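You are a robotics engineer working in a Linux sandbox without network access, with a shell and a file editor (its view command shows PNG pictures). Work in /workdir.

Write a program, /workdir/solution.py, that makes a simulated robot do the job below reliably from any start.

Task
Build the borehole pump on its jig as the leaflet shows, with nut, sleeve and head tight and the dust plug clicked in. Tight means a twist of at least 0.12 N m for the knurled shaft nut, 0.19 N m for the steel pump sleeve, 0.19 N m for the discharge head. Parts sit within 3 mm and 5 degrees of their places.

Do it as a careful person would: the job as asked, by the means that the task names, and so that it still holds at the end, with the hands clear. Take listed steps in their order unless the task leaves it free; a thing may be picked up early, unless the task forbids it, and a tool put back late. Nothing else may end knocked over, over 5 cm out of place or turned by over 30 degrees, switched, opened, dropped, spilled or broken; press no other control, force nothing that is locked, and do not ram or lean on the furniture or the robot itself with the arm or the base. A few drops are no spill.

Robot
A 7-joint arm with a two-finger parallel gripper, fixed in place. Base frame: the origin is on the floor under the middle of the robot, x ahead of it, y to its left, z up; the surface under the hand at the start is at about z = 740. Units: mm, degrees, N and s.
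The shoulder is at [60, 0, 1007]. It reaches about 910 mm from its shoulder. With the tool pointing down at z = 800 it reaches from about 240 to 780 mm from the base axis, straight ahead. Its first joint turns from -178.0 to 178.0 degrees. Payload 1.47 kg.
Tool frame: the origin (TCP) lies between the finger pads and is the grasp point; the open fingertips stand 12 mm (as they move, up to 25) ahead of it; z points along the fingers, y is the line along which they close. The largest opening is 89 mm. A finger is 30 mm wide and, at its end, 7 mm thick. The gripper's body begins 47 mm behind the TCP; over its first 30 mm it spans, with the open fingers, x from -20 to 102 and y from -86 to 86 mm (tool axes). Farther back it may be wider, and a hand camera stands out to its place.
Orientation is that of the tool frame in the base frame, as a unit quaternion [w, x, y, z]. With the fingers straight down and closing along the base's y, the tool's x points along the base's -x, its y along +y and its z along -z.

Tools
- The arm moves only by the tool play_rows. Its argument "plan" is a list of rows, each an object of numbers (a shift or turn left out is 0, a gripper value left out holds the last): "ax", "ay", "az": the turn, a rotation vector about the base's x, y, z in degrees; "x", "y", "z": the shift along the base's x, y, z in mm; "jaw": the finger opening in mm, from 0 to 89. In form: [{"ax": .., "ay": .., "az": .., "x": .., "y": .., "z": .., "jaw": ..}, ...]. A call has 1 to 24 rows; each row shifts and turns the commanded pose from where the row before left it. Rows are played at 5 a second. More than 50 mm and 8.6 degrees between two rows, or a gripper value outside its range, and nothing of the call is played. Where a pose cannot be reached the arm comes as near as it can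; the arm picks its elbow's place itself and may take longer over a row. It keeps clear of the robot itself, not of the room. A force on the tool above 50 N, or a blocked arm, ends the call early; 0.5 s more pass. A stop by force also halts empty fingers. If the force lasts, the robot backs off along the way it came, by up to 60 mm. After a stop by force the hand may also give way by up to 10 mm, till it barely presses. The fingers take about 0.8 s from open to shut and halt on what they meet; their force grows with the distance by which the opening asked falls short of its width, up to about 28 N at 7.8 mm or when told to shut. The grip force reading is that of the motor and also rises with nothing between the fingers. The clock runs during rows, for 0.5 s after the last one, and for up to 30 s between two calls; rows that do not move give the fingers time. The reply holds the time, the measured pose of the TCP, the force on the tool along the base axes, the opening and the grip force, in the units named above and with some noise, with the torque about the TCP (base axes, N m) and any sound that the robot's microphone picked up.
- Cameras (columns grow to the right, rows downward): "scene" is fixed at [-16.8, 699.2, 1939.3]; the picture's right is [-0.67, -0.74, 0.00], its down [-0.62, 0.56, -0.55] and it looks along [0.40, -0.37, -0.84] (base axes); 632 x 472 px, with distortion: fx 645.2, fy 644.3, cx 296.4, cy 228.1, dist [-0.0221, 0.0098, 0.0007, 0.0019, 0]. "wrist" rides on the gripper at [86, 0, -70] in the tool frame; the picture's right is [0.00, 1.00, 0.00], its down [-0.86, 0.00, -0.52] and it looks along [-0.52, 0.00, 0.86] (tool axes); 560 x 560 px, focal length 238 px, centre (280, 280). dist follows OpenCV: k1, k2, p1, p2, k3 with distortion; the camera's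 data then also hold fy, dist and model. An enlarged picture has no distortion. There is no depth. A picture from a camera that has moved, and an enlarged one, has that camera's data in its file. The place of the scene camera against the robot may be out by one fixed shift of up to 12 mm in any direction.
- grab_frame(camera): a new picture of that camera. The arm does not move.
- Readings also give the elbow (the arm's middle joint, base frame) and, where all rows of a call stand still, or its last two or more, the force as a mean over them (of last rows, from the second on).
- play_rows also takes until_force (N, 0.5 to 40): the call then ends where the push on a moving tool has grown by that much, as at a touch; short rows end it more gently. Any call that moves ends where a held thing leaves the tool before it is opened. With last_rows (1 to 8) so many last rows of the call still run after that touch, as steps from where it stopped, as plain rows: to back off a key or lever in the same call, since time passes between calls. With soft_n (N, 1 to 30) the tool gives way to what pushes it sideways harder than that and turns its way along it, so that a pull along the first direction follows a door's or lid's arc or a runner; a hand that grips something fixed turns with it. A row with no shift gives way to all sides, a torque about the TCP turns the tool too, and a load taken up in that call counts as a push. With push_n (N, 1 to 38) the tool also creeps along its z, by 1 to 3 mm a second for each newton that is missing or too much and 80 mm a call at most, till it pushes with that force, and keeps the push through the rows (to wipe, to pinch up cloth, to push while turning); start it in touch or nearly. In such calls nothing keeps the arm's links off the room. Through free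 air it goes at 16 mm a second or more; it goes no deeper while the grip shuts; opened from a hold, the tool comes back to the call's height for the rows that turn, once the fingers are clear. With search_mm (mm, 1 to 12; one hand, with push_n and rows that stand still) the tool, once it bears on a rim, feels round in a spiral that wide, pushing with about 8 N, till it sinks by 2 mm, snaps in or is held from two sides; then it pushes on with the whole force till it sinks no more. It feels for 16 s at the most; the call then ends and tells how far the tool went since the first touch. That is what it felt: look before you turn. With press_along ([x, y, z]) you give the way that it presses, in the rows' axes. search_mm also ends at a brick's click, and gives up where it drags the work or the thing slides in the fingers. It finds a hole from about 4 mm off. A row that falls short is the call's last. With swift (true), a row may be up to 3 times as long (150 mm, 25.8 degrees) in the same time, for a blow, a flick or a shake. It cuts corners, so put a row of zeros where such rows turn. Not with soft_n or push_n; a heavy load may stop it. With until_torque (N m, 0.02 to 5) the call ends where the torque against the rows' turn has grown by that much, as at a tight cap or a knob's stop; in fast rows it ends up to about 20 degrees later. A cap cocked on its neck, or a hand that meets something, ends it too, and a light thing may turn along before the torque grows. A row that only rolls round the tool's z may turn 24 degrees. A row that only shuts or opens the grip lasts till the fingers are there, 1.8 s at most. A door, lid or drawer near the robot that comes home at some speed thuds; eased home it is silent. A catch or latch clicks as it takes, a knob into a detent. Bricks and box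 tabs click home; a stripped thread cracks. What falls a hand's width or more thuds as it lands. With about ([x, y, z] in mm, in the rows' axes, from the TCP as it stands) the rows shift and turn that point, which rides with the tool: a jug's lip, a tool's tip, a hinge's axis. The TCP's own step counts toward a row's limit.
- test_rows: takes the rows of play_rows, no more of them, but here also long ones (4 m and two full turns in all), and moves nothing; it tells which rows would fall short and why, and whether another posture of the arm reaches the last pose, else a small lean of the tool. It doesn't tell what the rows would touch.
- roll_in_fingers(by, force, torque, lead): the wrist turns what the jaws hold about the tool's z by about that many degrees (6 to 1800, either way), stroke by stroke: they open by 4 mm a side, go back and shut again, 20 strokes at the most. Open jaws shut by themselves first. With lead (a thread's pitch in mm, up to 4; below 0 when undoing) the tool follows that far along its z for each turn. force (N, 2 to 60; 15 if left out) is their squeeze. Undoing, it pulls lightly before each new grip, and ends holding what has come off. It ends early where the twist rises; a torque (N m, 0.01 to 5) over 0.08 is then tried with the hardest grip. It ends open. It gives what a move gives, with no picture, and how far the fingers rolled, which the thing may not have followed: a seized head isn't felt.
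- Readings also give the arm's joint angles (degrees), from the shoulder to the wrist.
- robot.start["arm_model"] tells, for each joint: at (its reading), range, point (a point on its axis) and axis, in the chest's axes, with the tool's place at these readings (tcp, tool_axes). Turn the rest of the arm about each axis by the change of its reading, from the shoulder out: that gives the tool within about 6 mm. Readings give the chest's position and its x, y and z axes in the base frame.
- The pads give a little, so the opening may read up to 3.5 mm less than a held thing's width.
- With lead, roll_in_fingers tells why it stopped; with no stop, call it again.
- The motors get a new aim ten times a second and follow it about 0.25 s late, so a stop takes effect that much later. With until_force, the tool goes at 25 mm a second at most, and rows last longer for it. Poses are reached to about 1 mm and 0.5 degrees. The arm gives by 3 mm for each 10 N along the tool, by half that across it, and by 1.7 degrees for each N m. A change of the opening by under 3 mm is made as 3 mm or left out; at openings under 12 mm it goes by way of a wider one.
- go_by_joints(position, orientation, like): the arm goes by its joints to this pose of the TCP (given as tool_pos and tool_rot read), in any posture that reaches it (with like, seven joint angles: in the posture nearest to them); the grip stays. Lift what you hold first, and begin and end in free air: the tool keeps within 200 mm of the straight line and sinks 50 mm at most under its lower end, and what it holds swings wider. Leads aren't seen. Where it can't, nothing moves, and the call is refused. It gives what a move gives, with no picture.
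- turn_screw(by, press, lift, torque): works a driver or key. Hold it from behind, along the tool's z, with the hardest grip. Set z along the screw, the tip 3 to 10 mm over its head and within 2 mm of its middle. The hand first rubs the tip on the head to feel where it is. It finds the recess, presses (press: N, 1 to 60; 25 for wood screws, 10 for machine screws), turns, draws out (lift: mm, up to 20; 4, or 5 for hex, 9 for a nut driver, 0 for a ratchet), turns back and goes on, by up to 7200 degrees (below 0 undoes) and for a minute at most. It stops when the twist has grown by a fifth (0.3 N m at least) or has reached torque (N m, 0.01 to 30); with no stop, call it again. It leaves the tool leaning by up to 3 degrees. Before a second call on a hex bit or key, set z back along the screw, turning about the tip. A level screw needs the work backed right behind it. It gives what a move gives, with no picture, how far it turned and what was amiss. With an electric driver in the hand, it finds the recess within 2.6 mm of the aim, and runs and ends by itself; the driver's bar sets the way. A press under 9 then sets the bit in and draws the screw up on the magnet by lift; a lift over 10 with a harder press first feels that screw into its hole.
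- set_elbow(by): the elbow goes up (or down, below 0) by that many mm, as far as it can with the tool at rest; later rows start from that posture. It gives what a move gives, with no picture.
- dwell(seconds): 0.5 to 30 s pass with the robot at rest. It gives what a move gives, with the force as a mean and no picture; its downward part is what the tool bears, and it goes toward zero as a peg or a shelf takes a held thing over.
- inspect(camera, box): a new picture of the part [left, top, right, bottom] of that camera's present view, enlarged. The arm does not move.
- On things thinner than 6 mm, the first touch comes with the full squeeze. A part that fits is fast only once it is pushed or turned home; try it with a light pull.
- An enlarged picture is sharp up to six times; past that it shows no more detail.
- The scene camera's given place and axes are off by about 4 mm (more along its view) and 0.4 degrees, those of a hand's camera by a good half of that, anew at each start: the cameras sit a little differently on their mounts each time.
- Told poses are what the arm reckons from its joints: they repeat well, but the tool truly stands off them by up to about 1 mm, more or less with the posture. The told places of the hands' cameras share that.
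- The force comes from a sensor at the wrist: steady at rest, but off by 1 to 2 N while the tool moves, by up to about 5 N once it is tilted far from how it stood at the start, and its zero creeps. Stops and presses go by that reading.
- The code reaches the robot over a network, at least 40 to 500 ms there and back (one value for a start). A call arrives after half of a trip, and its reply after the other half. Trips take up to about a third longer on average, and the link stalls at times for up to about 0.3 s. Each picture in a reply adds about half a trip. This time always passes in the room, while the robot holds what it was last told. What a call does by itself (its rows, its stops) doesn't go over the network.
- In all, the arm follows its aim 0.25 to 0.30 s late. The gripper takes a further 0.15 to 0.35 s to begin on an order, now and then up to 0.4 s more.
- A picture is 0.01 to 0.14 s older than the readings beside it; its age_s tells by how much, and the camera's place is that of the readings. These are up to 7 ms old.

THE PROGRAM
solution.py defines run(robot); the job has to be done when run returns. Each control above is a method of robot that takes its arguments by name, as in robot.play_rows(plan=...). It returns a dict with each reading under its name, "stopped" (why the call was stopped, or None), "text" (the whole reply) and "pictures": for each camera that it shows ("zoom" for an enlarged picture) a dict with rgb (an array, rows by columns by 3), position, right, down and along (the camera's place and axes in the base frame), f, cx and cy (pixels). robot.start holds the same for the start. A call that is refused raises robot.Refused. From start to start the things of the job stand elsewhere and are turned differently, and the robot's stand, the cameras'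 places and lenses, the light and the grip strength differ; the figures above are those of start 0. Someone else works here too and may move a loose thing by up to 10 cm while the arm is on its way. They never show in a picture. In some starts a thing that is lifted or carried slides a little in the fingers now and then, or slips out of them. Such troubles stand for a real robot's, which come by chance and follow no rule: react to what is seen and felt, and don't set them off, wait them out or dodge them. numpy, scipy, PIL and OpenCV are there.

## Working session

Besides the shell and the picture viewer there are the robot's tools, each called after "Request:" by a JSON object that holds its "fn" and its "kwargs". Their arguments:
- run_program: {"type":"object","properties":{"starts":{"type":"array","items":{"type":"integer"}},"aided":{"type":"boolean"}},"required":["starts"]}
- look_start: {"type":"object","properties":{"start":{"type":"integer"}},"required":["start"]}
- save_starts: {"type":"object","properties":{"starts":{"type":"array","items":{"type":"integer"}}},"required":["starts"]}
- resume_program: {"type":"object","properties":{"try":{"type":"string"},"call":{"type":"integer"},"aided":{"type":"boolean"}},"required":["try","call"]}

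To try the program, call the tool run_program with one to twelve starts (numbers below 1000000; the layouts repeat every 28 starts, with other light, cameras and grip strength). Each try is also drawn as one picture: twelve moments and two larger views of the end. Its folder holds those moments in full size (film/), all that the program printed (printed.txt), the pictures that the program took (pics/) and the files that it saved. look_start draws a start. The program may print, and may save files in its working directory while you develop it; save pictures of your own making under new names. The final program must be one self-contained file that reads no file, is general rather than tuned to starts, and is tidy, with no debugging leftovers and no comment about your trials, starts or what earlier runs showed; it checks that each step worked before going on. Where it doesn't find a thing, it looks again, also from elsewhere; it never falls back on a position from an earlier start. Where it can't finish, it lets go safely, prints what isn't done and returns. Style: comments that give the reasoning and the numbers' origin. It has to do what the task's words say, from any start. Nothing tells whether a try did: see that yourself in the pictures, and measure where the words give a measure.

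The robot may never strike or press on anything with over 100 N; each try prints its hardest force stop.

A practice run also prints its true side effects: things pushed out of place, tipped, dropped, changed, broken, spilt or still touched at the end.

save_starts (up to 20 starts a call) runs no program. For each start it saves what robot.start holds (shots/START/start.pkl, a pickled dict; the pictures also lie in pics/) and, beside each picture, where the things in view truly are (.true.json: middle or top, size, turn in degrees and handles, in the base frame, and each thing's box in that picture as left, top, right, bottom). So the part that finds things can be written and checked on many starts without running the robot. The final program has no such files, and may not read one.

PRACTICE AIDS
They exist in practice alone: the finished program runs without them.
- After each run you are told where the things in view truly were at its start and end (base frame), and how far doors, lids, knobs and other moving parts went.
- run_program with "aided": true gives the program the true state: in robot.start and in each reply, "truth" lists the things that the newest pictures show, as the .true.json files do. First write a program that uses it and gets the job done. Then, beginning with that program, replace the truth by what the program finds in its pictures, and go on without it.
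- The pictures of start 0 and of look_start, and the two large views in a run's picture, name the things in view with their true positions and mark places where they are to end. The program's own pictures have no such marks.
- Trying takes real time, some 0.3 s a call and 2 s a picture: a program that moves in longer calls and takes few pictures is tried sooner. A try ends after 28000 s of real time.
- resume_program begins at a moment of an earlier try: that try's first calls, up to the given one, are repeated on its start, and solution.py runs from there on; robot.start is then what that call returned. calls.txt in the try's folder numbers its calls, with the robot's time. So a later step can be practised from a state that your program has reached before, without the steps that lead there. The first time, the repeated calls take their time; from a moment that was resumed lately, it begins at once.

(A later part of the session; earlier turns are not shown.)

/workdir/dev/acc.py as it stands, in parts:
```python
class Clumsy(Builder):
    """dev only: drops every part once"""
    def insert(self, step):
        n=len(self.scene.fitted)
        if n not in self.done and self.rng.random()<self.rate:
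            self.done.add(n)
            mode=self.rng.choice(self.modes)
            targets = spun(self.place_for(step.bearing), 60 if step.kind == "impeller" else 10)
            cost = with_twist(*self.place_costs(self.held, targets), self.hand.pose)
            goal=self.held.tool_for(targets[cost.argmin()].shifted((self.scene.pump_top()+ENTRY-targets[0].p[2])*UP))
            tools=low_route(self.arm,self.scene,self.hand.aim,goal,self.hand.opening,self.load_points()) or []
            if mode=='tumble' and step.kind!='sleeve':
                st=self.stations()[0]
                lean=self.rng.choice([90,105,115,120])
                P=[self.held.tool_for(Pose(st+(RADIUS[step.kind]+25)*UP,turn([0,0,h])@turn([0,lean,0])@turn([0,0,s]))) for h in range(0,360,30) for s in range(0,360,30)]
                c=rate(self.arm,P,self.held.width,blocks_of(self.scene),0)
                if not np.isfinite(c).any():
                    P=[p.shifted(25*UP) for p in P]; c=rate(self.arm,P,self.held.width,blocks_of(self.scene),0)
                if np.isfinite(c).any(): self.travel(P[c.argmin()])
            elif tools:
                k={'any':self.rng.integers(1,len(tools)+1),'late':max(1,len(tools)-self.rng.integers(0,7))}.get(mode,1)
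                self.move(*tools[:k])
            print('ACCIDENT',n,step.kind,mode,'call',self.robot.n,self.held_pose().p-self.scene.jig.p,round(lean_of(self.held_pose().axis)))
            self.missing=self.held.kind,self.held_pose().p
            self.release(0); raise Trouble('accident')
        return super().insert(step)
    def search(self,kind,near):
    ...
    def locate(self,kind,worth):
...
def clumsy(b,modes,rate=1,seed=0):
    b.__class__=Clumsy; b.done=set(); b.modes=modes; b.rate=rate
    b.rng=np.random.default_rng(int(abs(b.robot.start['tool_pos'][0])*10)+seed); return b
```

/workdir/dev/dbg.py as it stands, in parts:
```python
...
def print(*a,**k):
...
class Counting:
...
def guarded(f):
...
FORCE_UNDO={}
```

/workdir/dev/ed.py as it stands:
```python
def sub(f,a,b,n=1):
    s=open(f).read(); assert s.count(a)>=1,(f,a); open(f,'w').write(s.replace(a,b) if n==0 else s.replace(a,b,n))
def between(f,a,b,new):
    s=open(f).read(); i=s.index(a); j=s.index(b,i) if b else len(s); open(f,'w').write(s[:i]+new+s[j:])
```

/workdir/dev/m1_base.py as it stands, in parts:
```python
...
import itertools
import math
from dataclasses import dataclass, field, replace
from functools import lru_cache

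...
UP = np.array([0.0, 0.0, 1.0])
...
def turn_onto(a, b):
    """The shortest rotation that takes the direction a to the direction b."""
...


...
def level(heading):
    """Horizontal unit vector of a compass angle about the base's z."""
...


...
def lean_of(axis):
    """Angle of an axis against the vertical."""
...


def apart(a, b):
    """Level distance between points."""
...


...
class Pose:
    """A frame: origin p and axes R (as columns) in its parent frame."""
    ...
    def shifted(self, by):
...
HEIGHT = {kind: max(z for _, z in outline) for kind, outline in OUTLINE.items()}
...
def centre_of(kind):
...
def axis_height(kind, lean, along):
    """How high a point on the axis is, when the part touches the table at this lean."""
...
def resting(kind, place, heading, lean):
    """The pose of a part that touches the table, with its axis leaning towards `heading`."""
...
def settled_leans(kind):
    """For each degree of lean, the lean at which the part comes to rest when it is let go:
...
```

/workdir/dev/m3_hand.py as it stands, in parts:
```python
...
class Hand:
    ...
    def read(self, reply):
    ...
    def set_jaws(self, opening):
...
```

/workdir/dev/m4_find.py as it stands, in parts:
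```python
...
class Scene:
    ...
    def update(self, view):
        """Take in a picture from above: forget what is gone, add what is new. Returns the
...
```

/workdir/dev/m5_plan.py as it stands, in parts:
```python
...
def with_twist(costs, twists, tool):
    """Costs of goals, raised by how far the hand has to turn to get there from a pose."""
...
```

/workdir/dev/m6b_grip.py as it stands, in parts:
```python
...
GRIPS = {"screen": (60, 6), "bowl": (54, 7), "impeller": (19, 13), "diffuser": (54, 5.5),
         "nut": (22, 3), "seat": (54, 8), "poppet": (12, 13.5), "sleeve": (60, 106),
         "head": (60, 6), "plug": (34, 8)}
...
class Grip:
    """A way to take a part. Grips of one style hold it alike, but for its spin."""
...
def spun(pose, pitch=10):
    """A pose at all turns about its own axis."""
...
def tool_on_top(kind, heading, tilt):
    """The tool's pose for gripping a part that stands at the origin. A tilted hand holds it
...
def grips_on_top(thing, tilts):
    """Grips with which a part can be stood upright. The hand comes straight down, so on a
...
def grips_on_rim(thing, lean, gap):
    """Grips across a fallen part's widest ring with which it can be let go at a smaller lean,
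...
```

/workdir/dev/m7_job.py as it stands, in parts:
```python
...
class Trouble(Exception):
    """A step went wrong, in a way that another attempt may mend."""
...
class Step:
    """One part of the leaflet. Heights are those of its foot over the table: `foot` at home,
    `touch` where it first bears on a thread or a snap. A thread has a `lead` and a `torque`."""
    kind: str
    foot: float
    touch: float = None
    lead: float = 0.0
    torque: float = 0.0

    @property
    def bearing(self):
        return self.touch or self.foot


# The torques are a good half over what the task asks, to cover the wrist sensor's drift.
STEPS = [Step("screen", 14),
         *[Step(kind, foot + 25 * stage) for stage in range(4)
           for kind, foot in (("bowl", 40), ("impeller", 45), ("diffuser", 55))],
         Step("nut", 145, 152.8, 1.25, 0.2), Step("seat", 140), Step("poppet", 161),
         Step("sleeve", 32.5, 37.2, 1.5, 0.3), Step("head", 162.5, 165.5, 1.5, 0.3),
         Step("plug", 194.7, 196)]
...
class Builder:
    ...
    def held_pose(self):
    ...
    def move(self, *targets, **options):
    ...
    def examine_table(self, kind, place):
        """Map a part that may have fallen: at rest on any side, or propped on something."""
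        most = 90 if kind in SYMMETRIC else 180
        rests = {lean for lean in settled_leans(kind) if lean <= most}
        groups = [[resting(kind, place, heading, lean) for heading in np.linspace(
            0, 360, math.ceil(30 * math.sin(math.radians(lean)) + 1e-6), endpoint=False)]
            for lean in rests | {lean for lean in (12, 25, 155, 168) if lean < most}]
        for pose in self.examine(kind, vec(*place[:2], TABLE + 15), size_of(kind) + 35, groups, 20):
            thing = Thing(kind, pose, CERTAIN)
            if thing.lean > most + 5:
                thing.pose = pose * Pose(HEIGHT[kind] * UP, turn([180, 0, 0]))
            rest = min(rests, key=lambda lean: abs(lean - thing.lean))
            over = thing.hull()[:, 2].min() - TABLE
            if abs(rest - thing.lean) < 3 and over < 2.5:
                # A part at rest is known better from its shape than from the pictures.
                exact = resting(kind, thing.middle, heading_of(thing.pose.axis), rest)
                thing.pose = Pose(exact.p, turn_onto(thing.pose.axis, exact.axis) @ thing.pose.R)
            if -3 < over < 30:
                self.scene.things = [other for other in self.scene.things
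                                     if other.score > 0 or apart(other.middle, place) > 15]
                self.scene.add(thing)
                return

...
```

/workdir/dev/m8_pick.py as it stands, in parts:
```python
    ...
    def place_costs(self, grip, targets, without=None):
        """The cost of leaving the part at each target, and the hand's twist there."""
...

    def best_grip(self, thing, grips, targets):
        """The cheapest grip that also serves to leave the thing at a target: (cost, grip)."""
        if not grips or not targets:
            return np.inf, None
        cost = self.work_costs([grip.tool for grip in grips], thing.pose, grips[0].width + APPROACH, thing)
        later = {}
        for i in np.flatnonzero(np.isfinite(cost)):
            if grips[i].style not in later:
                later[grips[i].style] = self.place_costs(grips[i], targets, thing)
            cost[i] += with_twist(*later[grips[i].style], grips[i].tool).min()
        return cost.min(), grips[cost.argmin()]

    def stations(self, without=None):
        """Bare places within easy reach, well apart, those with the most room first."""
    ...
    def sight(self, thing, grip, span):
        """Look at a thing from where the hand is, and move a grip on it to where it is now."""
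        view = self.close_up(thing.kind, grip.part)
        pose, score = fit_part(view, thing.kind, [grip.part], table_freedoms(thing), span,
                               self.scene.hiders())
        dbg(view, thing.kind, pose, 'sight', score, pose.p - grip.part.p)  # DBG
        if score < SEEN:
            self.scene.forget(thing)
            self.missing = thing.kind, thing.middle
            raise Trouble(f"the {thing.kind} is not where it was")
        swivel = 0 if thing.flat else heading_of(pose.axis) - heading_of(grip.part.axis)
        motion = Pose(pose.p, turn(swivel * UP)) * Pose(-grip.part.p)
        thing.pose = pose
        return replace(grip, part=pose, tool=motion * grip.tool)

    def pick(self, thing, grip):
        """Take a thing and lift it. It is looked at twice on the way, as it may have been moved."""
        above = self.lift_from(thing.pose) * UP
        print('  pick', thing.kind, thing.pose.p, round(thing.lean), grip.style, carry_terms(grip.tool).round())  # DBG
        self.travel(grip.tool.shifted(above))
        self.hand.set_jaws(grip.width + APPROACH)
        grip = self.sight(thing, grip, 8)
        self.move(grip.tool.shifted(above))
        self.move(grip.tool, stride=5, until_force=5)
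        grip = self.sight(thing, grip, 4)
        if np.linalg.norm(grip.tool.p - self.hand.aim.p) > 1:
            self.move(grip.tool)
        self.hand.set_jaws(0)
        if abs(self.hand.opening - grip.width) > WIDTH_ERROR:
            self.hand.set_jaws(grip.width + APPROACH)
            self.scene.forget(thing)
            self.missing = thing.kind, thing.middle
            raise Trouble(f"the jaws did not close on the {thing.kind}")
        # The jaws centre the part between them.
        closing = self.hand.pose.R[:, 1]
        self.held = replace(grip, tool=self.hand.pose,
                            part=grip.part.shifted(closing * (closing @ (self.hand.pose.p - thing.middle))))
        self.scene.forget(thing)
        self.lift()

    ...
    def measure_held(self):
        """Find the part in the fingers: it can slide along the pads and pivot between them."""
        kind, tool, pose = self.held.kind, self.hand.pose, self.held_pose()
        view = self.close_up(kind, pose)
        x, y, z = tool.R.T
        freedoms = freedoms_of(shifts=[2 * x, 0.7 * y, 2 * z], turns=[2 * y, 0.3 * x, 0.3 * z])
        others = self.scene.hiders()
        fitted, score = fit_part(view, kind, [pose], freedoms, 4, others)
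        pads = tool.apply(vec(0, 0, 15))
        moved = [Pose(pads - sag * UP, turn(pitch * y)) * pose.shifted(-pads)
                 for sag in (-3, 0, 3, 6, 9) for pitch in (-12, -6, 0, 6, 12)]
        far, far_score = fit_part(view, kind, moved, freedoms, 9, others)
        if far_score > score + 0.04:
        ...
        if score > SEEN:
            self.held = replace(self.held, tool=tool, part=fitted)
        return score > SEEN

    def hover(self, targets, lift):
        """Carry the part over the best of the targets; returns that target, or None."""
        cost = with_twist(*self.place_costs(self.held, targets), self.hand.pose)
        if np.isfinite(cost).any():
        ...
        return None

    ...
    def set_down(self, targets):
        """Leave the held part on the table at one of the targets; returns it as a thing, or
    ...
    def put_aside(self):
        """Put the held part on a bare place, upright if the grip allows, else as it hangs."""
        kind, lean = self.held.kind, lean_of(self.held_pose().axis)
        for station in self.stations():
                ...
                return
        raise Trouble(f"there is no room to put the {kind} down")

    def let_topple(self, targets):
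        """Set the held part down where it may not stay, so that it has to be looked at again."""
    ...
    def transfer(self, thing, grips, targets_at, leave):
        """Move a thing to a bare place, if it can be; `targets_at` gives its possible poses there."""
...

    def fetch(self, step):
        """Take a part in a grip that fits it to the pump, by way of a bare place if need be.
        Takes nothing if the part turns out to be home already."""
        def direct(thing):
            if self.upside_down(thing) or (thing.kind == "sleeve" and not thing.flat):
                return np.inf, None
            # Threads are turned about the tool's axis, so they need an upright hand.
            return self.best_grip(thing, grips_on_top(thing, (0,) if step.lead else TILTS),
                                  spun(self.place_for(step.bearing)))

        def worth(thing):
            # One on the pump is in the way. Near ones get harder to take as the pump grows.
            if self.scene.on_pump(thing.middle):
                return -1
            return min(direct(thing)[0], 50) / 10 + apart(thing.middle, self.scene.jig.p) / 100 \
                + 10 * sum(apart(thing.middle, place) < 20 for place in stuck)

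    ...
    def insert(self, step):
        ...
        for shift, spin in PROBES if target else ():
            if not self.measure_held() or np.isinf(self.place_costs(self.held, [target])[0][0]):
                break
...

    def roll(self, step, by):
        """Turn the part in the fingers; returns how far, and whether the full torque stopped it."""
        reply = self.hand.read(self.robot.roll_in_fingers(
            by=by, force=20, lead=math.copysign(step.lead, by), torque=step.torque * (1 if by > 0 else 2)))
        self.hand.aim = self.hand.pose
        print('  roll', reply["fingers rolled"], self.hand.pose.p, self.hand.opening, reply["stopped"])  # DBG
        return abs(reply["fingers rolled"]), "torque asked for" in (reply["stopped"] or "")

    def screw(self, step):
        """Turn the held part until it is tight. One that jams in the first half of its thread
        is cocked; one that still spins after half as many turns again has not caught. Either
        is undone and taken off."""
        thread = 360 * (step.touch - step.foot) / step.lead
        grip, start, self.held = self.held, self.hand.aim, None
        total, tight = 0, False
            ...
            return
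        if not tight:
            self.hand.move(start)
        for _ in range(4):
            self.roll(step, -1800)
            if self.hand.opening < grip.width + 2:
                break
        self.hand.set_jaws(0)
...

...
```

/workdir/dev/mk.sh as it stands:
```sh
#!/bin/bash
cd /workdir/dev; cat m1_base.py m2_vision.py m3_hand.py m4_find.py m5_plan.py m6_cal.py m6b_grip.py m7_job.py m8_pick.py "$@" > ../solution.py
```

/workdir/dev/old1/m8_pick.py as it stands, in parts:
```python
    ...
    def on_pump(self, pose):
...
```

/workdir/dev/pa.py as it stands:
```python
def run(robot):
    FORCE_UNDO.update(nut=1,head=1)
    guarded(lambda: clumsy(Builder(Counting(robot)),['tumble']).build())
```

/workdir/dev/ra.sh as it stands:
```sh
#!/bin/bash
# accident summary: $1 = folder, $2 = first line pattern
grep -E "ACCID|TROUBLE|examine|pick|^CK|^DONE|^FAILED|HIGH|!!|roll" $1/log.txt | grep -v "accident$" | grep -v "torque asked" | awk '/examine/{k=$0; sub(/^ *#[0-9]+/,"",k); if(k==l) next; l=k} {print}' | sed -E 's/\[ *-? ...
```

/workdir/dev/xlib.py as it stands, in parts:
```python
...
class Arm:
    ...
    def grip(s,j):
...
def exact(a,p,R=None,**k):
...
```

Request:
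{"fn": "run_program", "kwargs": {"starts": [30]}}

```text
start 30: the program ran to its end; ended at 587 s after 396 calls; force stops 0; side effects: none; picture: runs/032_start30/film.png
truly, at the start (base frame, mm): suction screen middle [436.0, -210.0, 749.0], turned -39.0 degrees; stage bowl middle [517.0, -71.0, 749.0], turned 144.0 degrees; stage impeller middle [753.0, 9.0, 752.0], turned 134.0 degrees; stage diffuser middle [603.0, 213.0, 747.0], turned 169.0 degrees; stage bowl middle [477.0, 23.0, 749.0], turned -27.0 degrees; stage impeller middle [572.0, 308.0, 752.0], turned -68.0 degrees; stage diffuser middle [618.0, 53.0, 747.0], turned 101.0 degrees; stage bowl middle [450.0, 443.0, 749.0], turned -63.0 degrees; stage impeller middle [365.0, 214.0, 752.0], turned 125.0 degrees; stage diffuser middle [757.0, 117.0, 747.0], turned -96.0 degrees; stage bowl middle [442.0, 119.0, 749.0], turned 103.0 degrees; stage impeller middle [457.0, 348.0, 752.0], turned 135.0 degrees; stage diffuser middle [685.0, 357.0, 747.0], turned 169.0 degrees; valve seat middle [599.0, -410.0, 755.0], turned 133.0 degrees; valve poppet middle [712.0, -398.0, 752.0], turned -169.0 degrees; knurled shaft nut middle [592.0, -188.0, 746.0], turned -10.0 degrees
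truly, at the end (base frame, mm): suction screen middle [595.0, -50.0, 763.0], turned 44.0 degrees; stage bowl middle [517.0, -71.0, 749.0], turned 144.0 degrees; stage impeller middle [386.0, -193.0, 754.0], turned 49.0 degrees; stage diffuser middle [603.0, 213.0, 747.0], turned 169.0 degrees; stage bowl middle [594.0, -50.0, 789.0], turned 1.0 degrees; stage impeller middle [572.0, 308.0, 752.0], turned -68.0 degrees; stage diffuser middle [618.0, 53.0, 747.0], turned 101.0 degrees; stage bowl middle [450.0, 443.0, 749.0], turned -63.0 degrees; stage impeller middle [365.0, 214.0, 752.0], turned 125.0 degrees; stage diffuser middle [757.0, 117.0, 747.0], turned -96.0 degrees; stage bowl middle [442.0, 119.0, 749.0], turned 103.0 degrees; stage impeller middle [457.0, 348.0, 752.0], turned 135.0 degrees; stage diffuser middle [685.0, 357.0, 747.0], turned 169.0 degrees; valve seat middle [599.0, -410.0, 755.0], turned 133.0 degrees; valve poppet middle [712.0, -398.0, 752.0], turned -169.0 degrees; knurled shaft nut middle [592.0, -188.0, 746.0], turned -10.0 degrees
FAILED Trouble('the impeller does not go on')
```

```bash
cd /workdir; dev/ra.sh runs/032_start30 | head -24; grep -A22 "ACCIDENT 2" runs/032_start30/log.txt | cut -c1-150 | tail -14
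```

```text
 pick screen [ 434.65 -209.81 740. ] 0 (62,) 
ACCIDENT 0 screen tumble call 81 [-194.55 -122.93 80.9 ] 115
 #3 screen examine [0.5@90, 0.5@90, 0.16@48] [ 415.6 -212.8 769.6]
 pick screen [ 415.67 -212.89 770. ] 90 (62,) 
TROUBLE 130 the screen does not go on
 #11 screen examine [0.47@2, 0.47@2, 0.4@2] [ 398.5 -171.8 740.2]
 pick screen [ 398.82 -171.88 740. ] 0 (62,) 
 pick bowl [476.18 22.58 740. ] 0 (58,) 
ACCIDENT 1 bowl tumble call 187 [-207.91 -145.74 77.3] 115
 #20 bowl examine [0.53@1, 0.53@1, 0.5@1] [ 388.9 -147.4 738.8 ]
 pick bowl [ 389.1 -147.42 740. ] 0 (58,) 
 pick impeller [752.39 8.88 740. ] 0 (62,) 
ACCIDENT 2 impeller tumble call 245 [-207.99 -145.9 72.61] 120
 #29 impeller examine [0.61@128, 0.61@128, 0.2@168] [ 364.7 -212.8 760.8]
 pick impeller [ 364.77 -212.75 762.0] 127 (0, -35, -9, (0.0)) 
TROUBLE 270 the impeller can't be put down with this grip
TROUBLE 280 the impeller does not go on
 #35 impeller examine [0.62@128, 0.62@128, 0.6@128] [ 373.8 -192.3 760.6]
 pick impeller [ 373.64 -192.27 762.0] 127 (0, -35, -9, (0.0)) 
TROUBLE 304 the impeller can't be put down with this grip
TROUBLE 314 the impeller does not go on
 #41 impeller examine [0.6@129, 0.6@129, 0.6@129] [ 374.5 -191.9 760.8 ]
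 pick impeller [ 374.34 -191.91 762.0] 127 (0, -35, -9, (0.0)) 
TROUBLE 338 the impeller can't be put down with this grip
TROUBLE 270 the impeller can't be put down with this grip
  carry 11 [-4.  0.  5.  0. -2. -0.  2.]
  #34 impeller held 0.6 0.6 [ 0.18  0.1  -0.01] [-1.02  0.21  0.91]
  lower [ 0.42 -0.47 -3.21] [0.  0.2 0.5]
TROUBLE 280 the impeller does not go on
  patches [(array([ 378.15, -194.45]), array([40.28, 45.46,  1.01,  0.22,  0.34, -0.03]))]
  #35 impeller examine [ 378.15 -194.45  755.  ] [(0.62, 128), (0.62, 128), (0.62, 128), (0.62, 128), (0.23, 165), (0.22, 158)] [ 373.82 -192.3   760.
  #36 impeller examine [ 378.15 -194.45  755.  ] [(0.62, 128), (0.62, 128), (0.62, 128), (0.62, 128), (0.23, 165), (0.22, 158)] [ 373.82 -192.3   760.
  #37 impeller examine [ 378.15 -194.45  755.  ] [(0.62, 128), (0.62, 128), (0.62, 128), (0.62, 128), (0.23, 165), (0.22, 158)] [ 373.82 -192.3   760.
  pick impeller [ 373.64 -192.27  762.08] 127 (0, -35, -9, np.float64(0.0)) [22.  0. 35.]
  #38 impeller sight 0.44 [ 2.11 -0.43  0.  ]
  #39 impeller sight 0.51 [ 0.17  0.01 -0.21]
TROUBLE 304 the impeller can't be put down with this grip
  carry 3 [-0.  0.  0. -0.  0.  0. -0.]
```

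```bash
cd /workdir; grep -A16 "ACCIDENT 0" runs/032_start30/log.txt | cut -c1-150 | tail -11; cd runs/032_start30; python3 ../../mont.py /tmp/m.jpg 5 0.5 d006.jpg d007.jpg d008.jpg d009.jpg d010.jpg
```

```text
  pick screen [ 415.67 -212.89  770.  ] 90 (62,) [-126.    0.   28.]
  #6 screen sight 0.52 [-0.95 -0.07  0.  ]
  #7 screen sight 0.51 [-0.29 -0.08  0.  ]
  carry 20 [-6.  0.  8. -1. -3.  3.  1.]
  #8 screen held 0.67 0.67 [-0.41  3.54 -0.98] [-0.09  0.07 -0.  ]
  lower [ 0.64 -0.19 31.58] [-0.3 -0.4  0. ]
  #9 screen held 0.6 0.6 [-0.08  0.    0.39] [ 9.66 -1.72  0.05]
  carry 19 [ 8. -0. -8.  1.  2. -3. -2.]
  #10 screen held 0.6 0.6 [ 0.12 -0.07  0.06] [ 0.35 -0.06  0.02]
  lower [ 0.32  0.69 -7.37] [-0.1 -0.2 -0.2]
TROUBLE 130 the screen does not go on
```

View /tmp/m.jpg

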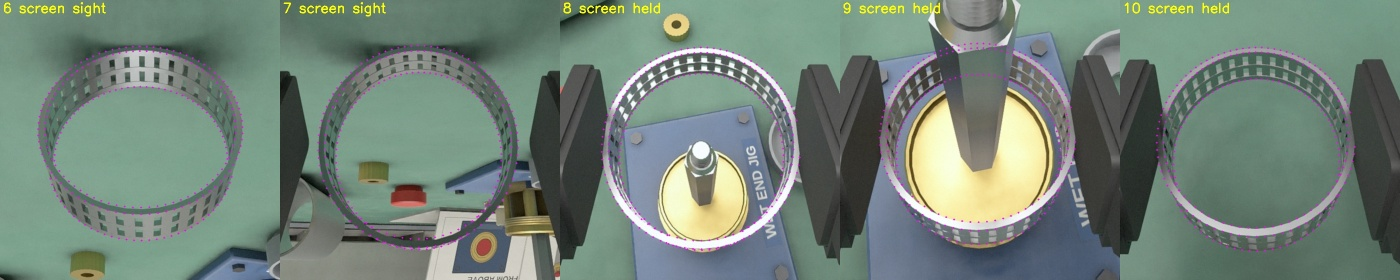

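```bash
cd /workdir/dev; python3 - <<'EOF'
from ed import *
sub('m1_base.py','''    @property
    def axis(self):''','''    def spun_like(self, other):
        """The same origin and axis, with the spin about it that another pose has."""
        return Pose(self.p, turn_onto(other.axis, self.axis) @ other.R)

    @property
    def axis(self):''')
f='m8_pick.py'
sub(f,'''        thing.pose = pose
        return replace(grip, part=pose, tool''','''        thing.pose = pose if thing.lean < 45 else pose.spun_like(motion * grip.part)
        return replace(grip, part=thing.pose, tool''')
sub(f,'''            self.held = replace(self.held, tool=tool, part=fitted)
''','''            # The spin only matters on the shaft; on the table the jaws are to stay level.
            self.held = replace(self.held, tool=tool,
                                part=fitted if self.scene.on_pump(pose.p) else fitted.spun_like(pose))
''')
sub(f,'''    def best_grip(''','''    def held_costs(self, targets):
        """The cost of leaving the held part at each target. A real grip is never quite the
        planned one, and lowering stops at a touch, so 3 mm of height are forgiven."""
        return with_twist(*self.place_costs(self.held, [target.shifted(3 * UP) for target in targets]),
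                          self.hand.pose)

    def best_grip(''')
sub(f,'cost = with_twist(*self.place_costs(self.held, targets), self.hand.pose)','cost = self.held_costs(targets)')
sub(f,'np.isinf(self.place_costs(self.held, [target])[0][0])','np.isinf(self.held_costs([target])[0])')
sub('m7_job.py','thing.pose = Pose(exact.p, turn_onto(thing.pose.axis, exact.axis) @ thing.pose.R)','thing.pose = exact.spun_like(thing.pose)')
EOF
./mk.sh dbg.py acc.py pa.py; cd ..; python3 -c "import solution"
```

```text
(no output)
```

Request:
{"fn": "run_program", "kwargs": {"starts": [30]}}

```text
start 30: the program ran to its end; ended at 2391 s after 1730 calls; force stops 0; side effects: none; picture: runs/033_start30/film.png
truly, at the start (base frame, mm): suction screen middle [436.0, -210.0, 749.0], turned -39.0 degrees; stage bowl middle [517.0, -71.0, 749.0], turned 144.0 degrees; stage impeller middle [753.0, 9.0, 752.0], turned 134.0 degrees; stage diffuser middle [603.0, 213.0, 747.0], turned 169.0 degrees; stage bowl middle [477.0, 23.0, 749.0], turned -27.0 degrees; stage impeller middle [572.0, 308.0, 752.0], turned -68.0 degrees; stage diffuser middle [618.0, 53.0, 747.0], turned 101.0 degrees; stage bowl middle [450.0, 443.0, 749.0], turned -63.0 degrees; stage impeller middle [365.0, 214.0, 752.0], turned 125.0 degrees; stage diffuser middle [757.0, 117.0, 747.0], turned -96.0 degrees; stage bowl middle [442.0, 119.0, 749.0], turned 103.0 degrees; stage impeller middle [457.0, 348.0, 752.0], turned 135.0 degrees; stage diffuser middle [685.0, 357.0, 747.0], turned 169.0 degrees; valve seat middle [599.0, -410.0, 755.0], turned 133.0 degrees; valve poppet middle [712.0, -398.0, 752.0], turned -169.0 degrees; knurled shaft nut middle [592.0, -188.0,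 746.0], turned -10.0 degrees
truly, at the end (base frame, mm): suction screen middle [594.0, -50.0, 763.0], turned 175.0 degrees; stage bowl middle [595.0, -50.0, 789.0], turned -165.0 degrees; stage diffuser middle [595.0, -50.0, 852.0], turned 143.0 degrees; stage bowl middle [595.0, -51.0, 814.0], turned -26.0 degrees; stage impeller middle [595.0, -50.0, 847.0], turned -30.0 degrees; stage diffuser middle [595.0, -50.0, 802.0], turned 91.0 degrees; stage bowl middle [595.0, -50.0, 864.0], turned -118.0 degrees; stage diffuser middle [595.0, -50.0, 827.0], turned 4.0 degrees; stage bowl middle [595.0, -50.0, 839.0], turned 108.0 degrees; stage impeller middle [494.0, 242.0, 762.0], turned -148.0 degrees; stage diffuser middle [685.0, 357.0, 747.0], turned 169.0 degrees; valve seat middle [599.0, -410.0, 755.0], turned 133.0 degrees; valve poppet middle [712.0, -398.0, 752.0], turned -169.0 degrees; knurled shaft nut middle [592.0, -188.0, 746.0], turned -10.0 degrees; steel pump sleeve middle [710.0, -227.0, 770.0], turned -160.0 degrees; discharge head middle [486.0, -325.0, 759.0], turned -150.0 degrees
FAILED Trouble('the impeller keeps moving')
```

```bash
cd /workdir; dev/ra.sh runs/033_start30 | grep -v examine | sed -E 's/pick ([a-z]+) \[[^]]*\]/\1/' | awk '/ACCID/{printf "\n%s %s:",$2,$3; next} /!!/{next} {printf "%s;",$0}' | cut -c1-330; grep examine runs/033_start30/log.txt | tail -3 | cut -c1-200;  grep patches runs/033_start30/log.txt | tail -3 | cut -c1-200
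```

```text
 screen 0 (62,) ;
0 screen: screen 0 (62,) ; bowl 0 (53,) ;
1 bowl: bowl 0 (58,) ; impeller 0 (62,) ;
2 impeller: impeller 127 (0, -35, -9, (0.0)) ; impeller 0 (62,) ; diffuser 0 (53,) ;
3 diffuser: diffuser 0 (58,) ; bowl 0 (53,) ;
4 bowl: bowl 0 (53,) ; impeller 0 (62,) ;
5 impeller: impeller 0 (62,) ; diffuser 0 (53,) ;
6 diffuser: diffuser 0 (53,) ; bowl 0 (47,) ;
7 bowl: bowl 0 (47,) ; impeller 0 (58,) ;
8 impeller: impeller 0 (62,) ; diffuser 0 (0,) ;TROUBLE 600 the move ended early: stopped in row 12: the force on the tool changed by as much as was asked; th; diffuser 0 (0,) ;
9 diffuser: diffuser 0 (0,) ; bowl 0 (0,) ;
10 bowl: bowl 0 (0,) ; impeller 0 (0,) ;
11 impeller:TROUBLE 848 the impeller keeps moving;TROUBLE 974 the impeller keeps moving;TROUBLE 1100 the impeller keeps moving;TROUBLE 1226 the impeller keeps moving;TROUBLE 1348 the impeller keeps moving;TROUBLE 1470 the impeller keeps moving;TROUBLE 1596 the impeller keeps moving;TROUBLE 1718 the impeller keeps moving;FAILED T
  #227 impeller examine [493.22 241.79 755.  ] [(0.24, 140), (0.24, 140), (0.2, 34), (0.2, 33), (0.19, 176), (0.19, 172)] [479.14 267.54 751.62]
  #228 impeller examine [493.22 241.79 755.  ] [(0.24, 140), (0.24, 140), (0.2, 34), (0.2, 33), (0.19, 176), (0.19, 172)] [479.14 267.54 751.62]
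  #229 impeller examine [493.22 241.79 755.  ] [(0.24, 140), (0.24, 140), (0.2, 34), (0.2, 33), (0.19, 176), (0.19, 172)] [479.14 267.54 751.62]
  patches [(array([493.22, 241.79]), array([29.55, 44.75,  0.88,  0.26,  0.32, -0.02]))]
  patches [(array([485.05, 243.61]), array([34.91, 48.33,  0.94,  0.21,  0.35, -0.03]))]
  patches [(array([492.01, 242.16]), array([39.26, 43.8 ,  0.96,  0.01,  0.26, -0.04]))]
```

```bash
cd /workdir/runs/033_start30; grep -B8 -A3 "TROUBLE 600" log.txt | cut -c1-170;  python3 ../../mont.py /tmp/m.jpg 3 0.6 d227.jpg d228.jpg d229.jpg
```

```text
  #86 impeller sight 0.59 [ 0.39 -0.01  0.  ]
  carry 22 [ 2.  0. -3.  0.  2. -1. -1.]
  #87 impeller held 0.57 0.56 [-1.45  0.25  1.48] [-0.12  0.1   0.2 ]
  lower [-0.14  0.12  1.67] [-0.6 -0.2  1. ]
  #88 impeller placed 0.5 [-0.3   0.15  0.68] 0.52
CK 9 call 590 t 936.2
  pick diffuser [602.27 213.41 740.  ] 0 (0,) [-1.  0.  0.]
  #89 diffuser sight 0.43 [ 0.44 -0.08  0.  ]
TROUBLE 600 the move ended early: stopped in row 12: the force on the tool changed by as much as was asked; the commanded pose now lies on the row's line, as far along as
  patches []
  pick diffuser [612.23 265.18 740.  ] 0 (0,) [4. 0. 0.]
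  #90 diffuser sight 0.46 [ 0.45 -0.31  0.  ]
```

View /tmp/m.jpg

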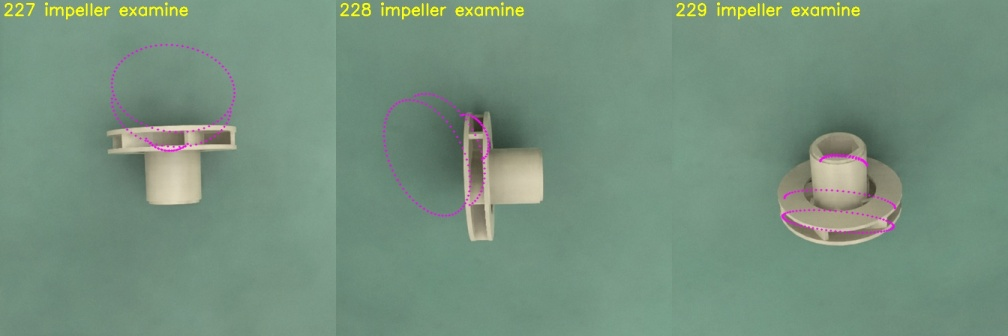

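```bash
cd /workdir/dev; python3 - <<'EOF'
from ed import *
sub('m7_job.py','rests = {lean for lean in settled_leans(kind) if lean <= most}','rests = {lean for lean in (90, *settled_leans(kind)) if lean <= most}')
sub('acc.py','''    def insert(self, step):
''','''    def fetch(self, step):
        if step.kind in self.flip:
            self.flip.remove(step.kind); k=step.kind
            th=self.locate(k,lambda t:apart(t.middle,self.scene.jig.p))
            at=lambda l,g:(lambda st:[resting(k,st,h,l).shifted(g*UP) for h in range(0,360,15)])
            for g in (0,4,8,14):
                if self.transfer(th,grips_on_top(th,(62,)),at(90,g),self.let_topple): break
            th=self.locate(k,lambda t:0)
            print('ACCIDENT',k,'side',round(th.lean))
            if 80<th.lean<100 and k not in ('nut','screen'):
                self.transfer(th,grips_on_rim(th,160,8),at(160,8),self.let_topple)
                th=self.locate(k,lambda t:0)
            print('ACCIDENT',k,'flipped',round(th.lean))
        return super().fetch(step)
    def insert(self, step):
''')
sub('acc.py','b.done=set();','b.done=set(); b.flip=set();')
EOF
cat > pa.py <<'EOF'
def run(robot):
    FORCE_UNDO.update(nut=1,head=1,sleeve=1)
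    b=clumsy(Builder(Counting(robot)),['tumble'],0); b.flip=set(GRIPS)-{'sleeve','screen'}
    guarded(b.build)
EOF
./mk.sh dbg.py acc.py pa.py; cd ..; python3 -c "import solution"
cat > dev/rb.sh <<'EOF'
#!/bin/bash
/workdir/dev/ra.sh $1 | grep -v examine | sed -E 's/pick ([a-z]+) \[[^]]*\]/\1/; s/ACCIDENT/\nA/; s/\(0, /(/; s/ +;/;/g' | grep -v '!!' | tr '\n' ';' | sed 's/;A/\nA/g; s/;;*/;/g; s/ ;/;/g' | cut -c1-${2:-400}; echo
EOF
chmod +x dev/rb.sh
```

```text
(no output)
```

Request:
{"fn": "run_program", "kwargs": {"starts": [32]}}

```text
start 32: the program ran to its end; ended at 1059 s after 463 calls; force stops 0; side effects: bh nut is still touched; picture: runs/034_start32/film.png
truly, at the start (base frame, mm): suction screen middle [479.0, -10.0, 749.0], turned 125.0 degrees; stage bowl middle [597.0, 370.0, 749.0], turned 0.0 degrees; stage impeller middle [544.0, -153.0, 752.0], turned 56.0 degrees; stage diffuser middle [687.0, -31.0, 747.0], turned -144.0 degrees; stage bowl middle [464.0, 161.0, 749.0], turned 152.0 degrees; stage impeller middle [493.0, 408.0, 752.0], turned -101.0 degrees; stage diffuser middle [610.0, 70.0, 747.0], turned -5.0 degrees; stage bowl middle [319.0, 225.0, 749.0], turned -76.0 degrees; stage impeller middle [741.0, 87.0, 752.0], turned 16.0 degrees; stage diffuser middle [604.0, 257.0, 747.0], turned 0.0 degrees; stage bowl middle [419.0, 292.0, 749.0], turned 6.0 degrees; stage impeller middle [668.0, 181.0, 752.0], turned -118.0 degrees; stage diffuser middle [684.0, 344.0, 747.0], turned 51.0 degrees; valve seat middle [778.0, -247.0, 755.0], turned 79.0 degrees; valve poppet middle [689.0, -172.0, 752.0], turned -144.0 degrees; knurled shaft nut middle [666.0, -464.0, 746.0], turned 129.0 degrees
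truly, at the end (base frame, mm): suction screen middle [595.0, -50.0, 763.0], turned 127.0 degrees; stage bowl middle [595.0, -50.0, 864.0], turned -29.0 degrees; stage diffuser middle [596.0, -51.0, 827.0], turned -138.0 degrees; stage bowl middle [595.0, -50.0, 789.0], turned 151.0 degrees; stage impeller middle [595.0, -50.0, 872.0], turned -144.0 degrees; stage diffuser middle [596.0, -50.0, 802.0], turned -21.0 degrees; stage bowl middle [595.0, -50.0, 839.0], turned -133.0 degrees; stage diffuser middle [595.0, -51.0, 852.0], turned -31.0 degrees; stage bowl middle [596.0, -50.0, 814.0], turned -40.0 degrees; stage diffuser middle [595.0, -49.0, 877.0], turned 17.0 degrees; valve seat middle [778.0, -247.0, 755.0], turned 79.0 degrees; valve poppet middle [689.0, -172.0, 752.0], turned -144.0 degrees; knurled shaft nut middle [595.0, -50.0, 891.0], turned 169.0 degrees; steel pump sleeve middle [522.0, -337.0, 770.0], turned -97.0 degrees; discharge head middle [405.0, -243.0, 759.0], turned 22.0 degrees; red dust plug middle [611.0, -413.0, 748.0], turned -93.0 degrees
FAILED Trouble("the move ended early: stopped in row 4: the force on the tool changed b
```

```bash
cd /workdir; dev/rb.sh runs/034_start32 300; grep -A28 "CK 13" runs/034_start32/log.txt | cut -c1-190; tail -12 runs/034_start32/calls.txt | cut -c1-150 | head -5
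```

```text
 screen 0 (62,);
A bowl side 0;
A bowl flipped 0; bowl 0 (58,);
A impeller side 0;
A impeller flipped 0; impeller 0 (53,);
A diffuser side 0;
A diffuser flipped 0; diffuser 0 (53,); bowl 0 (58,); impeller 0 (53,); diffuser 0 (53,); bowl 0 (47,); impeller 0 (58,); diffuser 0 (0,); bowl 0 (0,); impeller 0 (0,); diffuser 0 (0,);
A nut side 0;
A nut flipped 0; nut 0 (-35,); nut 0 (0,); roll 1060.0 [595.3 -50.6 917.2] 32.8 None; roll 1080.0 [595.6 -50.2 913.5] 33.7 None; roll -610.0 [595.5 -50.6 914.7] 33.7 None; roll -423.0 [595.5 -50.2 915.6] 32.8 it turns too hard, or the strokes slip, at about 0.29 N m; roll -323.0 [595.1 -50.5 917.3] 

CK 13 call 377 t 576.2
ACCIDENT nut side 0
ACCIDENT nut flipped 0
  pick nut [ 666.02 -464.83  740.  ] 0 (-35,) [137.   0.  35.]
  #54 nut sight 0.64 [-1.2   1.05  0.  ]
  #55 nut sight 0.67 [ 0.2  -0.64  0.  ]
  carry 39 [-10.   1.  10.  -0.  -4.   2.   3.]
  #56 nut held 0.67 0.7 [-0.79 -0.05  0.59] [-0.12  0.01  0.  ]
  lower [0.19 0.43 0.18] [-0.4  0.3  0.2]
  pick nut [442.77 146.93 740.  ] 0 (0,) [-1.  0.  0.]
  #57 nut sight 0.59 [0.89 0.32 0.  ]
  #58 nut sight 0.63 [-0.37 -0.3   0.  ]
  carry 20 [  9.   0. -10.  -0.   3.   0.  -2.]
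  #59 nut held 0.62 0.62 [ 0.51 -1.03 -0.56] [-0.09 -0.4  -0.  ]
  lower [ 0.3  -0.31  0.04] [-0.5  0.1  0.1]
  roll 1060.0 [595.3 -50.6 917.2] 32.8 None
  roll 1080.0 [595.6 -50.2 913.5] 33.7 None
  !! 804.6 None the twist at the wrist rose to the torque asked for [594.8 -49.7 912.6] 32.8
  roll 285.0 [594.8 -49.7 912.6] 32.8 the twist at the wrist rose to the torque asked for
  !! 837.0 None the twist at the wrist rose to the torque asked for [594.6 -50.4 913.1] 32.8
  roll -250.0 [594.6 -50.4 913.1] 32.8 the twist at the wrist rose to the torque asked for
  roll -610.0 [595.5 -50.6 914.7] 33.7 None
  !! 967.4 None it turns too hard, or the strokes slip, at about 0.29 N m [595.5 -50.2 915.6] 32.8
  roll -423.0 [595.5 -50.2 915.6] 32.8 it turns too hard, or the strokes slip, at about 0.29 N m
  !! 1012.5 None it turns too hard, or the strokes slip, at about 0.35 N m [595.1 -50.5 917.3] 32.8
  roll -323.0 [595.1 -50.5 917.3] 32.8 it turns too hard, or the strokes slip, at about 0.35 N m
TROUBLE 428 the nut did not run down its thread
TROUBLE 430 the move ended early: stopped in row 3: the force on the tool changed by as much as was asked; the commanded pose now lies on the row's line, as far along as the tool got
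TROUBLE 432 the move ended early: stopped in row 3: the force on the tool changed by as much as was asked; the commanded pose now lies on the row's line, as far along as the tool got
451 1042.2 s inspect
452 1044.3 s play_rows
453 1045.6 s play_rows
454 1047.2 s dwell
455 1048.5 s play_rows
```

```bash
cd /workdir/dev; python3 - <<'EOF'
from ed import *
sub('m1_base.py','import math\n','import math\nimport re\n')
f='m7_job.py'
sub(f,'''# The torques are a good half over what the task asks, to cover the wrist sensor's drift.
''','')
sub(f,'1.25, 0.2)','1.25, 0.12)')
sub(f,'1.5, 0.3)','1.5, 0.19)',0)
f='m8_pick.py'
between(f,'    def roll(','    def screw','''    def roll(self, step, by):
        """Turn the part in the fingers; returns how far, and whether it ended tight. 1.6 times
        the task's twist is asked for, to cover the wrist sensor's drift. Weak fingers may slip
        short of that; the reply then tells what they reached."""
        reply = self.hand.read(self.robot.roll_in_fingers(
            by=by, force=20, lead=math.copysign(step.lead, by), torque=step.torque * (1.6 if by > 0 else 5)))
        self.hand.aim = self.hand.pose
        print('  roll', reply["fingers rolled"], self.hand.pose.p, self.hand.opening, reply["stopped"])  # DBG
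        stop = reply["stopped"] or ""
        reached = re.search(r"about (\\d+\\.\\d+) N m", stop)
        tight = "torque asked for" in stop or (reached is not None and float(reached[1]) > 1.15 * step.torque)
        return abs(reply["fingers rolled"]), tight

''')
between(f,'''        kind, lean = self.held.kind, lean_of(self.held_pose().axis)''','''        raise Trouble(f"there is no room''','''        kind, axes = self.held.kind, self.held_pose().R
        for station in self.stations():
            if self.set_down(spun(Pose(station))):
                return
        for station in self.stations():
            middle = station + (axis_height(kind, lean_of(axes[:, 2]), HEIGHT[kind] / 2) + 5) * UP
            if self.let_topple([pose * Pose(-axes @ centre_of(kind), axes) for pose in spun(Pose(middle), 15)]):
                return
''')
sub('acc.py','''grips_on_top(th,(62,)),at(90,g)''','''[Grip(k,(62,),P,P*tool_on_top(k,180,62),GRIPS[k][0]) for P in spun(Pose(th.pose.p))],at(90,g)''')
EOF
cat > pa.py <<'EOF'
def run(robot):
    FORCE_UNDO.update(head=1,sleeve=1)
    b=clumsy(Builder(Counting(robot)),['tumble'],0); b.flip=set(GRIPS)-{'sleeve','screen'}
    guarded(b.build)
EOF
./mk.sh dbg.py acc.py pa.py; cd ..; python3 -c "import solution"
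```

```text
(no output)
```

Request:
{"fn": "run_program", "kwargs": {"starts": [32]}}

```text
start 32: the program ran to its end; ended at 2136 s after 747 calls; force stops 0; side effects: none; picture: runs/035_start32/film.png
truly, at the start (base frame, mm): suction screen middle [479.0, -10.0, 749.0], turned 125.0 degrees; stage bowl middle [597.0, 370.0, 749.0], turned 0.0 degrees; stage impeller middle [544.0, -153.0, 752.0], turned 56.0 degrees; stage diffuser middle [687.0, -31.0, 747.0], turned -144.0 degrees; stage bowl middle [464.0, 161.0, 749.0], turned 152.0 degrees; stage impeller middle [493.0, 408.0, 752.0], turned -101.0 degrees; stage diffuser middle [610.0, 70.0, 747.0], turned -5.0 degrees; stage bowl middle [319.0, 225.0, 749.0], turned -76.0 degrees; stage impeller middle [741.0, 87.0, 752.0], turned 16.0 degrees; stage diffuser middle [604.0, 257.0, 747.0], turned 0.0 degrees; stage bowl middle [419.0, 292.0, 749.0], turned 6.0 degrees; stage impeller middle [668.0, 181.0, 752.0], turned -118.0 degrees; stage diffuser middle [684.0, 344.0, 747.0], turned 51.0 degrees; valve seat middle [778.0, -247.0, 755.0], turned 79.0 degrees; valve poppet middle [689.0, -172.0, 752.0], turned -144.0 degrees; knurled shaft nut middle [666.0, -464.0, 746.0], turned 129.0 degrees
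truly, at the end (base frame, mm): suction screen middle [596.0, -50.0, 763.0], turned 126.0 degrees; steel pump sleeve middle [595.0, -50.0, 839.0], turned -136.0 degrees; discharge head middle [595.0, -50.0, 922.0], turned 23.0 degrees; red dust plug middle [595.0, -50.0, 943.0], turned -66.0 degrees; leaflet middle [898.0, 105.0, 873.0], turned -91.0 degrees
DONE
```

```bash
cd /workdir; dev/rb.sh runs/035_start32 520 | sed -E 's/\[[^]]*\]//g'; grep examine runs/035_start32/log.txt | awk 'NR%3==1' | sed -E 's/\[ *-?[0-9.]+ +-?[0-9.]+ +-?[0-9.]+ *\]//g' | cut -c1-110
```

```text
 screen 0 (62,);
A bowl side 0;
A bowl flipped 0; bowl 0 (58,);
A impeller side 0;
A impeller flipped 0; impeller 0 (53,);
A diffuser side 0;
A diffuser flipped 0; diffuser 0 (53,); bowl 0 (58,); impeller 0 (53,); diffuser 0 (53,); bowl 0 (47,); impeller 0 (58,); diffuser 0 (0,); bowl 0 (0,); impeller 0 (0,);TROUBLE 342 the impeller slipped out of the fingers; impeller 0 (0,); diffuser 0 (0,);TROUBLE 386 the diffuser is not where it was; diffuser 0 (20,);
A nut side 0;
A nut flipped 0; nut 0 (-35,); nut 0 (0,); roll 1060.0  34.0 None; roll 900.0  32.8 None;
A seat side 0;
A seat flipped 0; seat 0 (20,);
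A poppet side 0;
A poppet flipped 0; poppet 0 (0,); sleeve 90 10@60; sleeve 0 (0,);TROUBLE 572 the sleeve was upside down; sleeve 0 0@60; sleeve 90 20@60; sleeve 0 (0,); roll 1060.0  75.6 None; roll -880.0  75.6 None; roll -900.0  75.6 None; roll -720.0  75.2 None; roll -900.0  75.2 None;TROUBLE 641 the sleeve did not run down its thread;
A head side 0;
A head flipped 0; head 0 (0,); roll -880.0  74.0 None; roll -900.0  74.0 None; roll -900.0  74.0 None; roll -540.0  41.6 the grip shut on nothing;TROUBLE 680 the head did not run down its thread;TROUBLE 682 the head slipped out of the fingers; head 0 (0,);TROUBLE 704 the move ended early: stopped in row 4: the force on the tool changed by as much as was asked; the;
A plug side 0;
A plug flipped 0; plug 0 (0,);DONE;

  #47 impeller examine  [(0.71, 179), (0.71, 179), (0.71, 179), (0.71, 179), (0.71, 179), (0.62, 0)] 
  #56 diffuser examine  [(0.52, 1), (0.52, 1), (0.52, 1), (0.52, 1), (0.52, 1), (0.36, 175)] 
  #97 head examine  [(0.59, 0), (0.58, 0), (0.58, 0), (0.58, 0), (0.58, 0), (0.58, 0)] 
```

```bash
cd /workdir; grep -A12 "TROUBLE 682" runs/035_start32/log.txt | cut -c1-170 | tail -10; cd dev; python3 - <<'EOF'
from ed import *
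f='m8_pick.py'
between(f,'''        if not tight:
            self.hand.move(start)''','''        self.hand.set_jaws(0)
        self.held = replace(grip, tool''','''        if not tight:
            self.hand.move(start)
        back = 360 + (total if tight else 0)
        while back > 90:
            back -= max(self.roll(step, -min(back, 1800))[0], 90)
''')
sub('acc.py','tool_on_top(k,180,62)','tool_on_top(k,0,62)')
EOF
./mk.sh dbg.py acc.py pa.py
```

```text
  #98 head examine [594.76 -50.76 932.95] [(0.59, 0), (0.58, 0), (0.58, 0), (0.58, 0), (0.58, 0), (0.58, 0)] [594.69 -50.73 904.32]
  #99 head examine [594.76 -50.76 932.95] [(0.59, 0), (0.58, 0), (0.58, 0), (0.58, 0), (0.58, 0), (0.58, 0)] [594.69 -50.73 904.32]
  pick head [594.69 -50.73 904.32] 0 (0,) [4. 0. 0.]
  #100 head sight 0.46 [-0.34  0.18  0.  ]
  #101 head sight 0.44 [-0.52 -0.14  0.  ]
TROUBLE 704 the move ended early: stopped in row 4: the force on the tool changed by as much as was asked; the commanded pose now lies on the row's line, as far along as 
  carry 1 [-2. -0.  2.  0. -0.  0.  1.]
  #102 head held 0.48 0.49 [ 1.1  -0.38  1.54] [-0.02 -0.49  0.  ]
  lower [ 0.08  0.36 -0.44] [-0.2  1.9  0.3]
  !! 2088.1 None the twist at the wrist rose to the torque asked for [595.6 -50.1 929.4] 74.3
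```

Request:
{"fn": "run_program", "kwargs": {"starts": [33]}}

```text
start 33: the program ran to its end; ended at 2885 s after 1051 calls; force stops 1, the hardest at 50 N; side effects: none; picture: runs/036_start33/film.png
truly, at the start (base frame, mm): suction screen middle [488.0, -201.0, 749.0], turned 157.0 degrees; stage bowl middle [769.0, 284.0, 749.0], turned -17.0 degrees; stage impeller middle [682.0, -16.0, 752.0], turned -4.0 degrees; stage diffuser middle [767.0, -154.0, 747.0], turned -111.0 degrees; stage bowl middle [565.0, 201.0, 749.0], turned -11.0 degrees; stage impeller middle [422.0, 59.0, 752.0], turned -10.0 degrees; stage diffuser middle [643.0, 95.0, 747.0], turned -21.0 degrees; stage bowl middle [352.0, 229.0, 749.0], turned 129.0 degrees; stage impeller middle [444.0, 149.0, 752.0], turned -122.0 degrees; stage diffuser middle [683.0, 302.0, 747.0], turned -115.0 degrees; stage bowl middle [529.0, 321.0, 749.0], turned -152.0 degrees; stage impeller middle [509.0, 413.0, 752.0], turned 147.0 degrees; stage diffuser middle [691.0, 511.0, 747.0], turned -34.0 degrees; valve seat middle [735.0, -347.0, 755.0], turned -149.0 degrees; valve poppet middle [668.0, -232.0, 752.0], turned -66.0 degrees; knurled shaft nut middle [601.0, -115.0, 746.0], turned 153.0 degrees
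truly, at the end (base frame, mm): suction screen middle [595.0, -1.0, 763.0], turned -148.0 degrees; stage bowl middle [595.0, -1.0, 864.0], turned -42.0 degrees; stage diffuser middle [595.0, 0.0, 826.0], turned -114.0 degrees; stage bowl middle [595.0, 0.0, 789.0], turned 12.0 degrees; stage diffuser middle [595.0, 0.0, 802.0], turned -63.0 degrees; stage bowl middle [595.0, 0.0, 839.0], turned 97.0 degrees; stage diffuser middle [595.0, 0.0, 851.0], turned -142.0 degrees; stage bowl middle [595.0, 0.0, 814.0], turned 173.0 degrees; stage impeller middle [595.0, 0.0, 872.0], turned 85.0 degrees; stage diffuser middle [595.0, -1.0, 876.0], turned -36.0 degrees; valve seat middle [735.0, -347.0, 755.0], turned -149.0 degrees; valve poppet middle [668.0, -232.0, 752.0], turned -66.0 degrees; knurled shaft nut middle [595.0, 0.0, 890.0], turned -24.0 degrees; steel pump sleeve middle [328.0, -318.0, 770.0], turned 26.0 degrees; discharge head middle [474.0, -305.0, 759.0], turned 10.0 degrees; red dust plug middle [516.0, -28.0, 748.0], turned 25.0 degrees
FAILED Trouble('the nut did not run down its thread')
```

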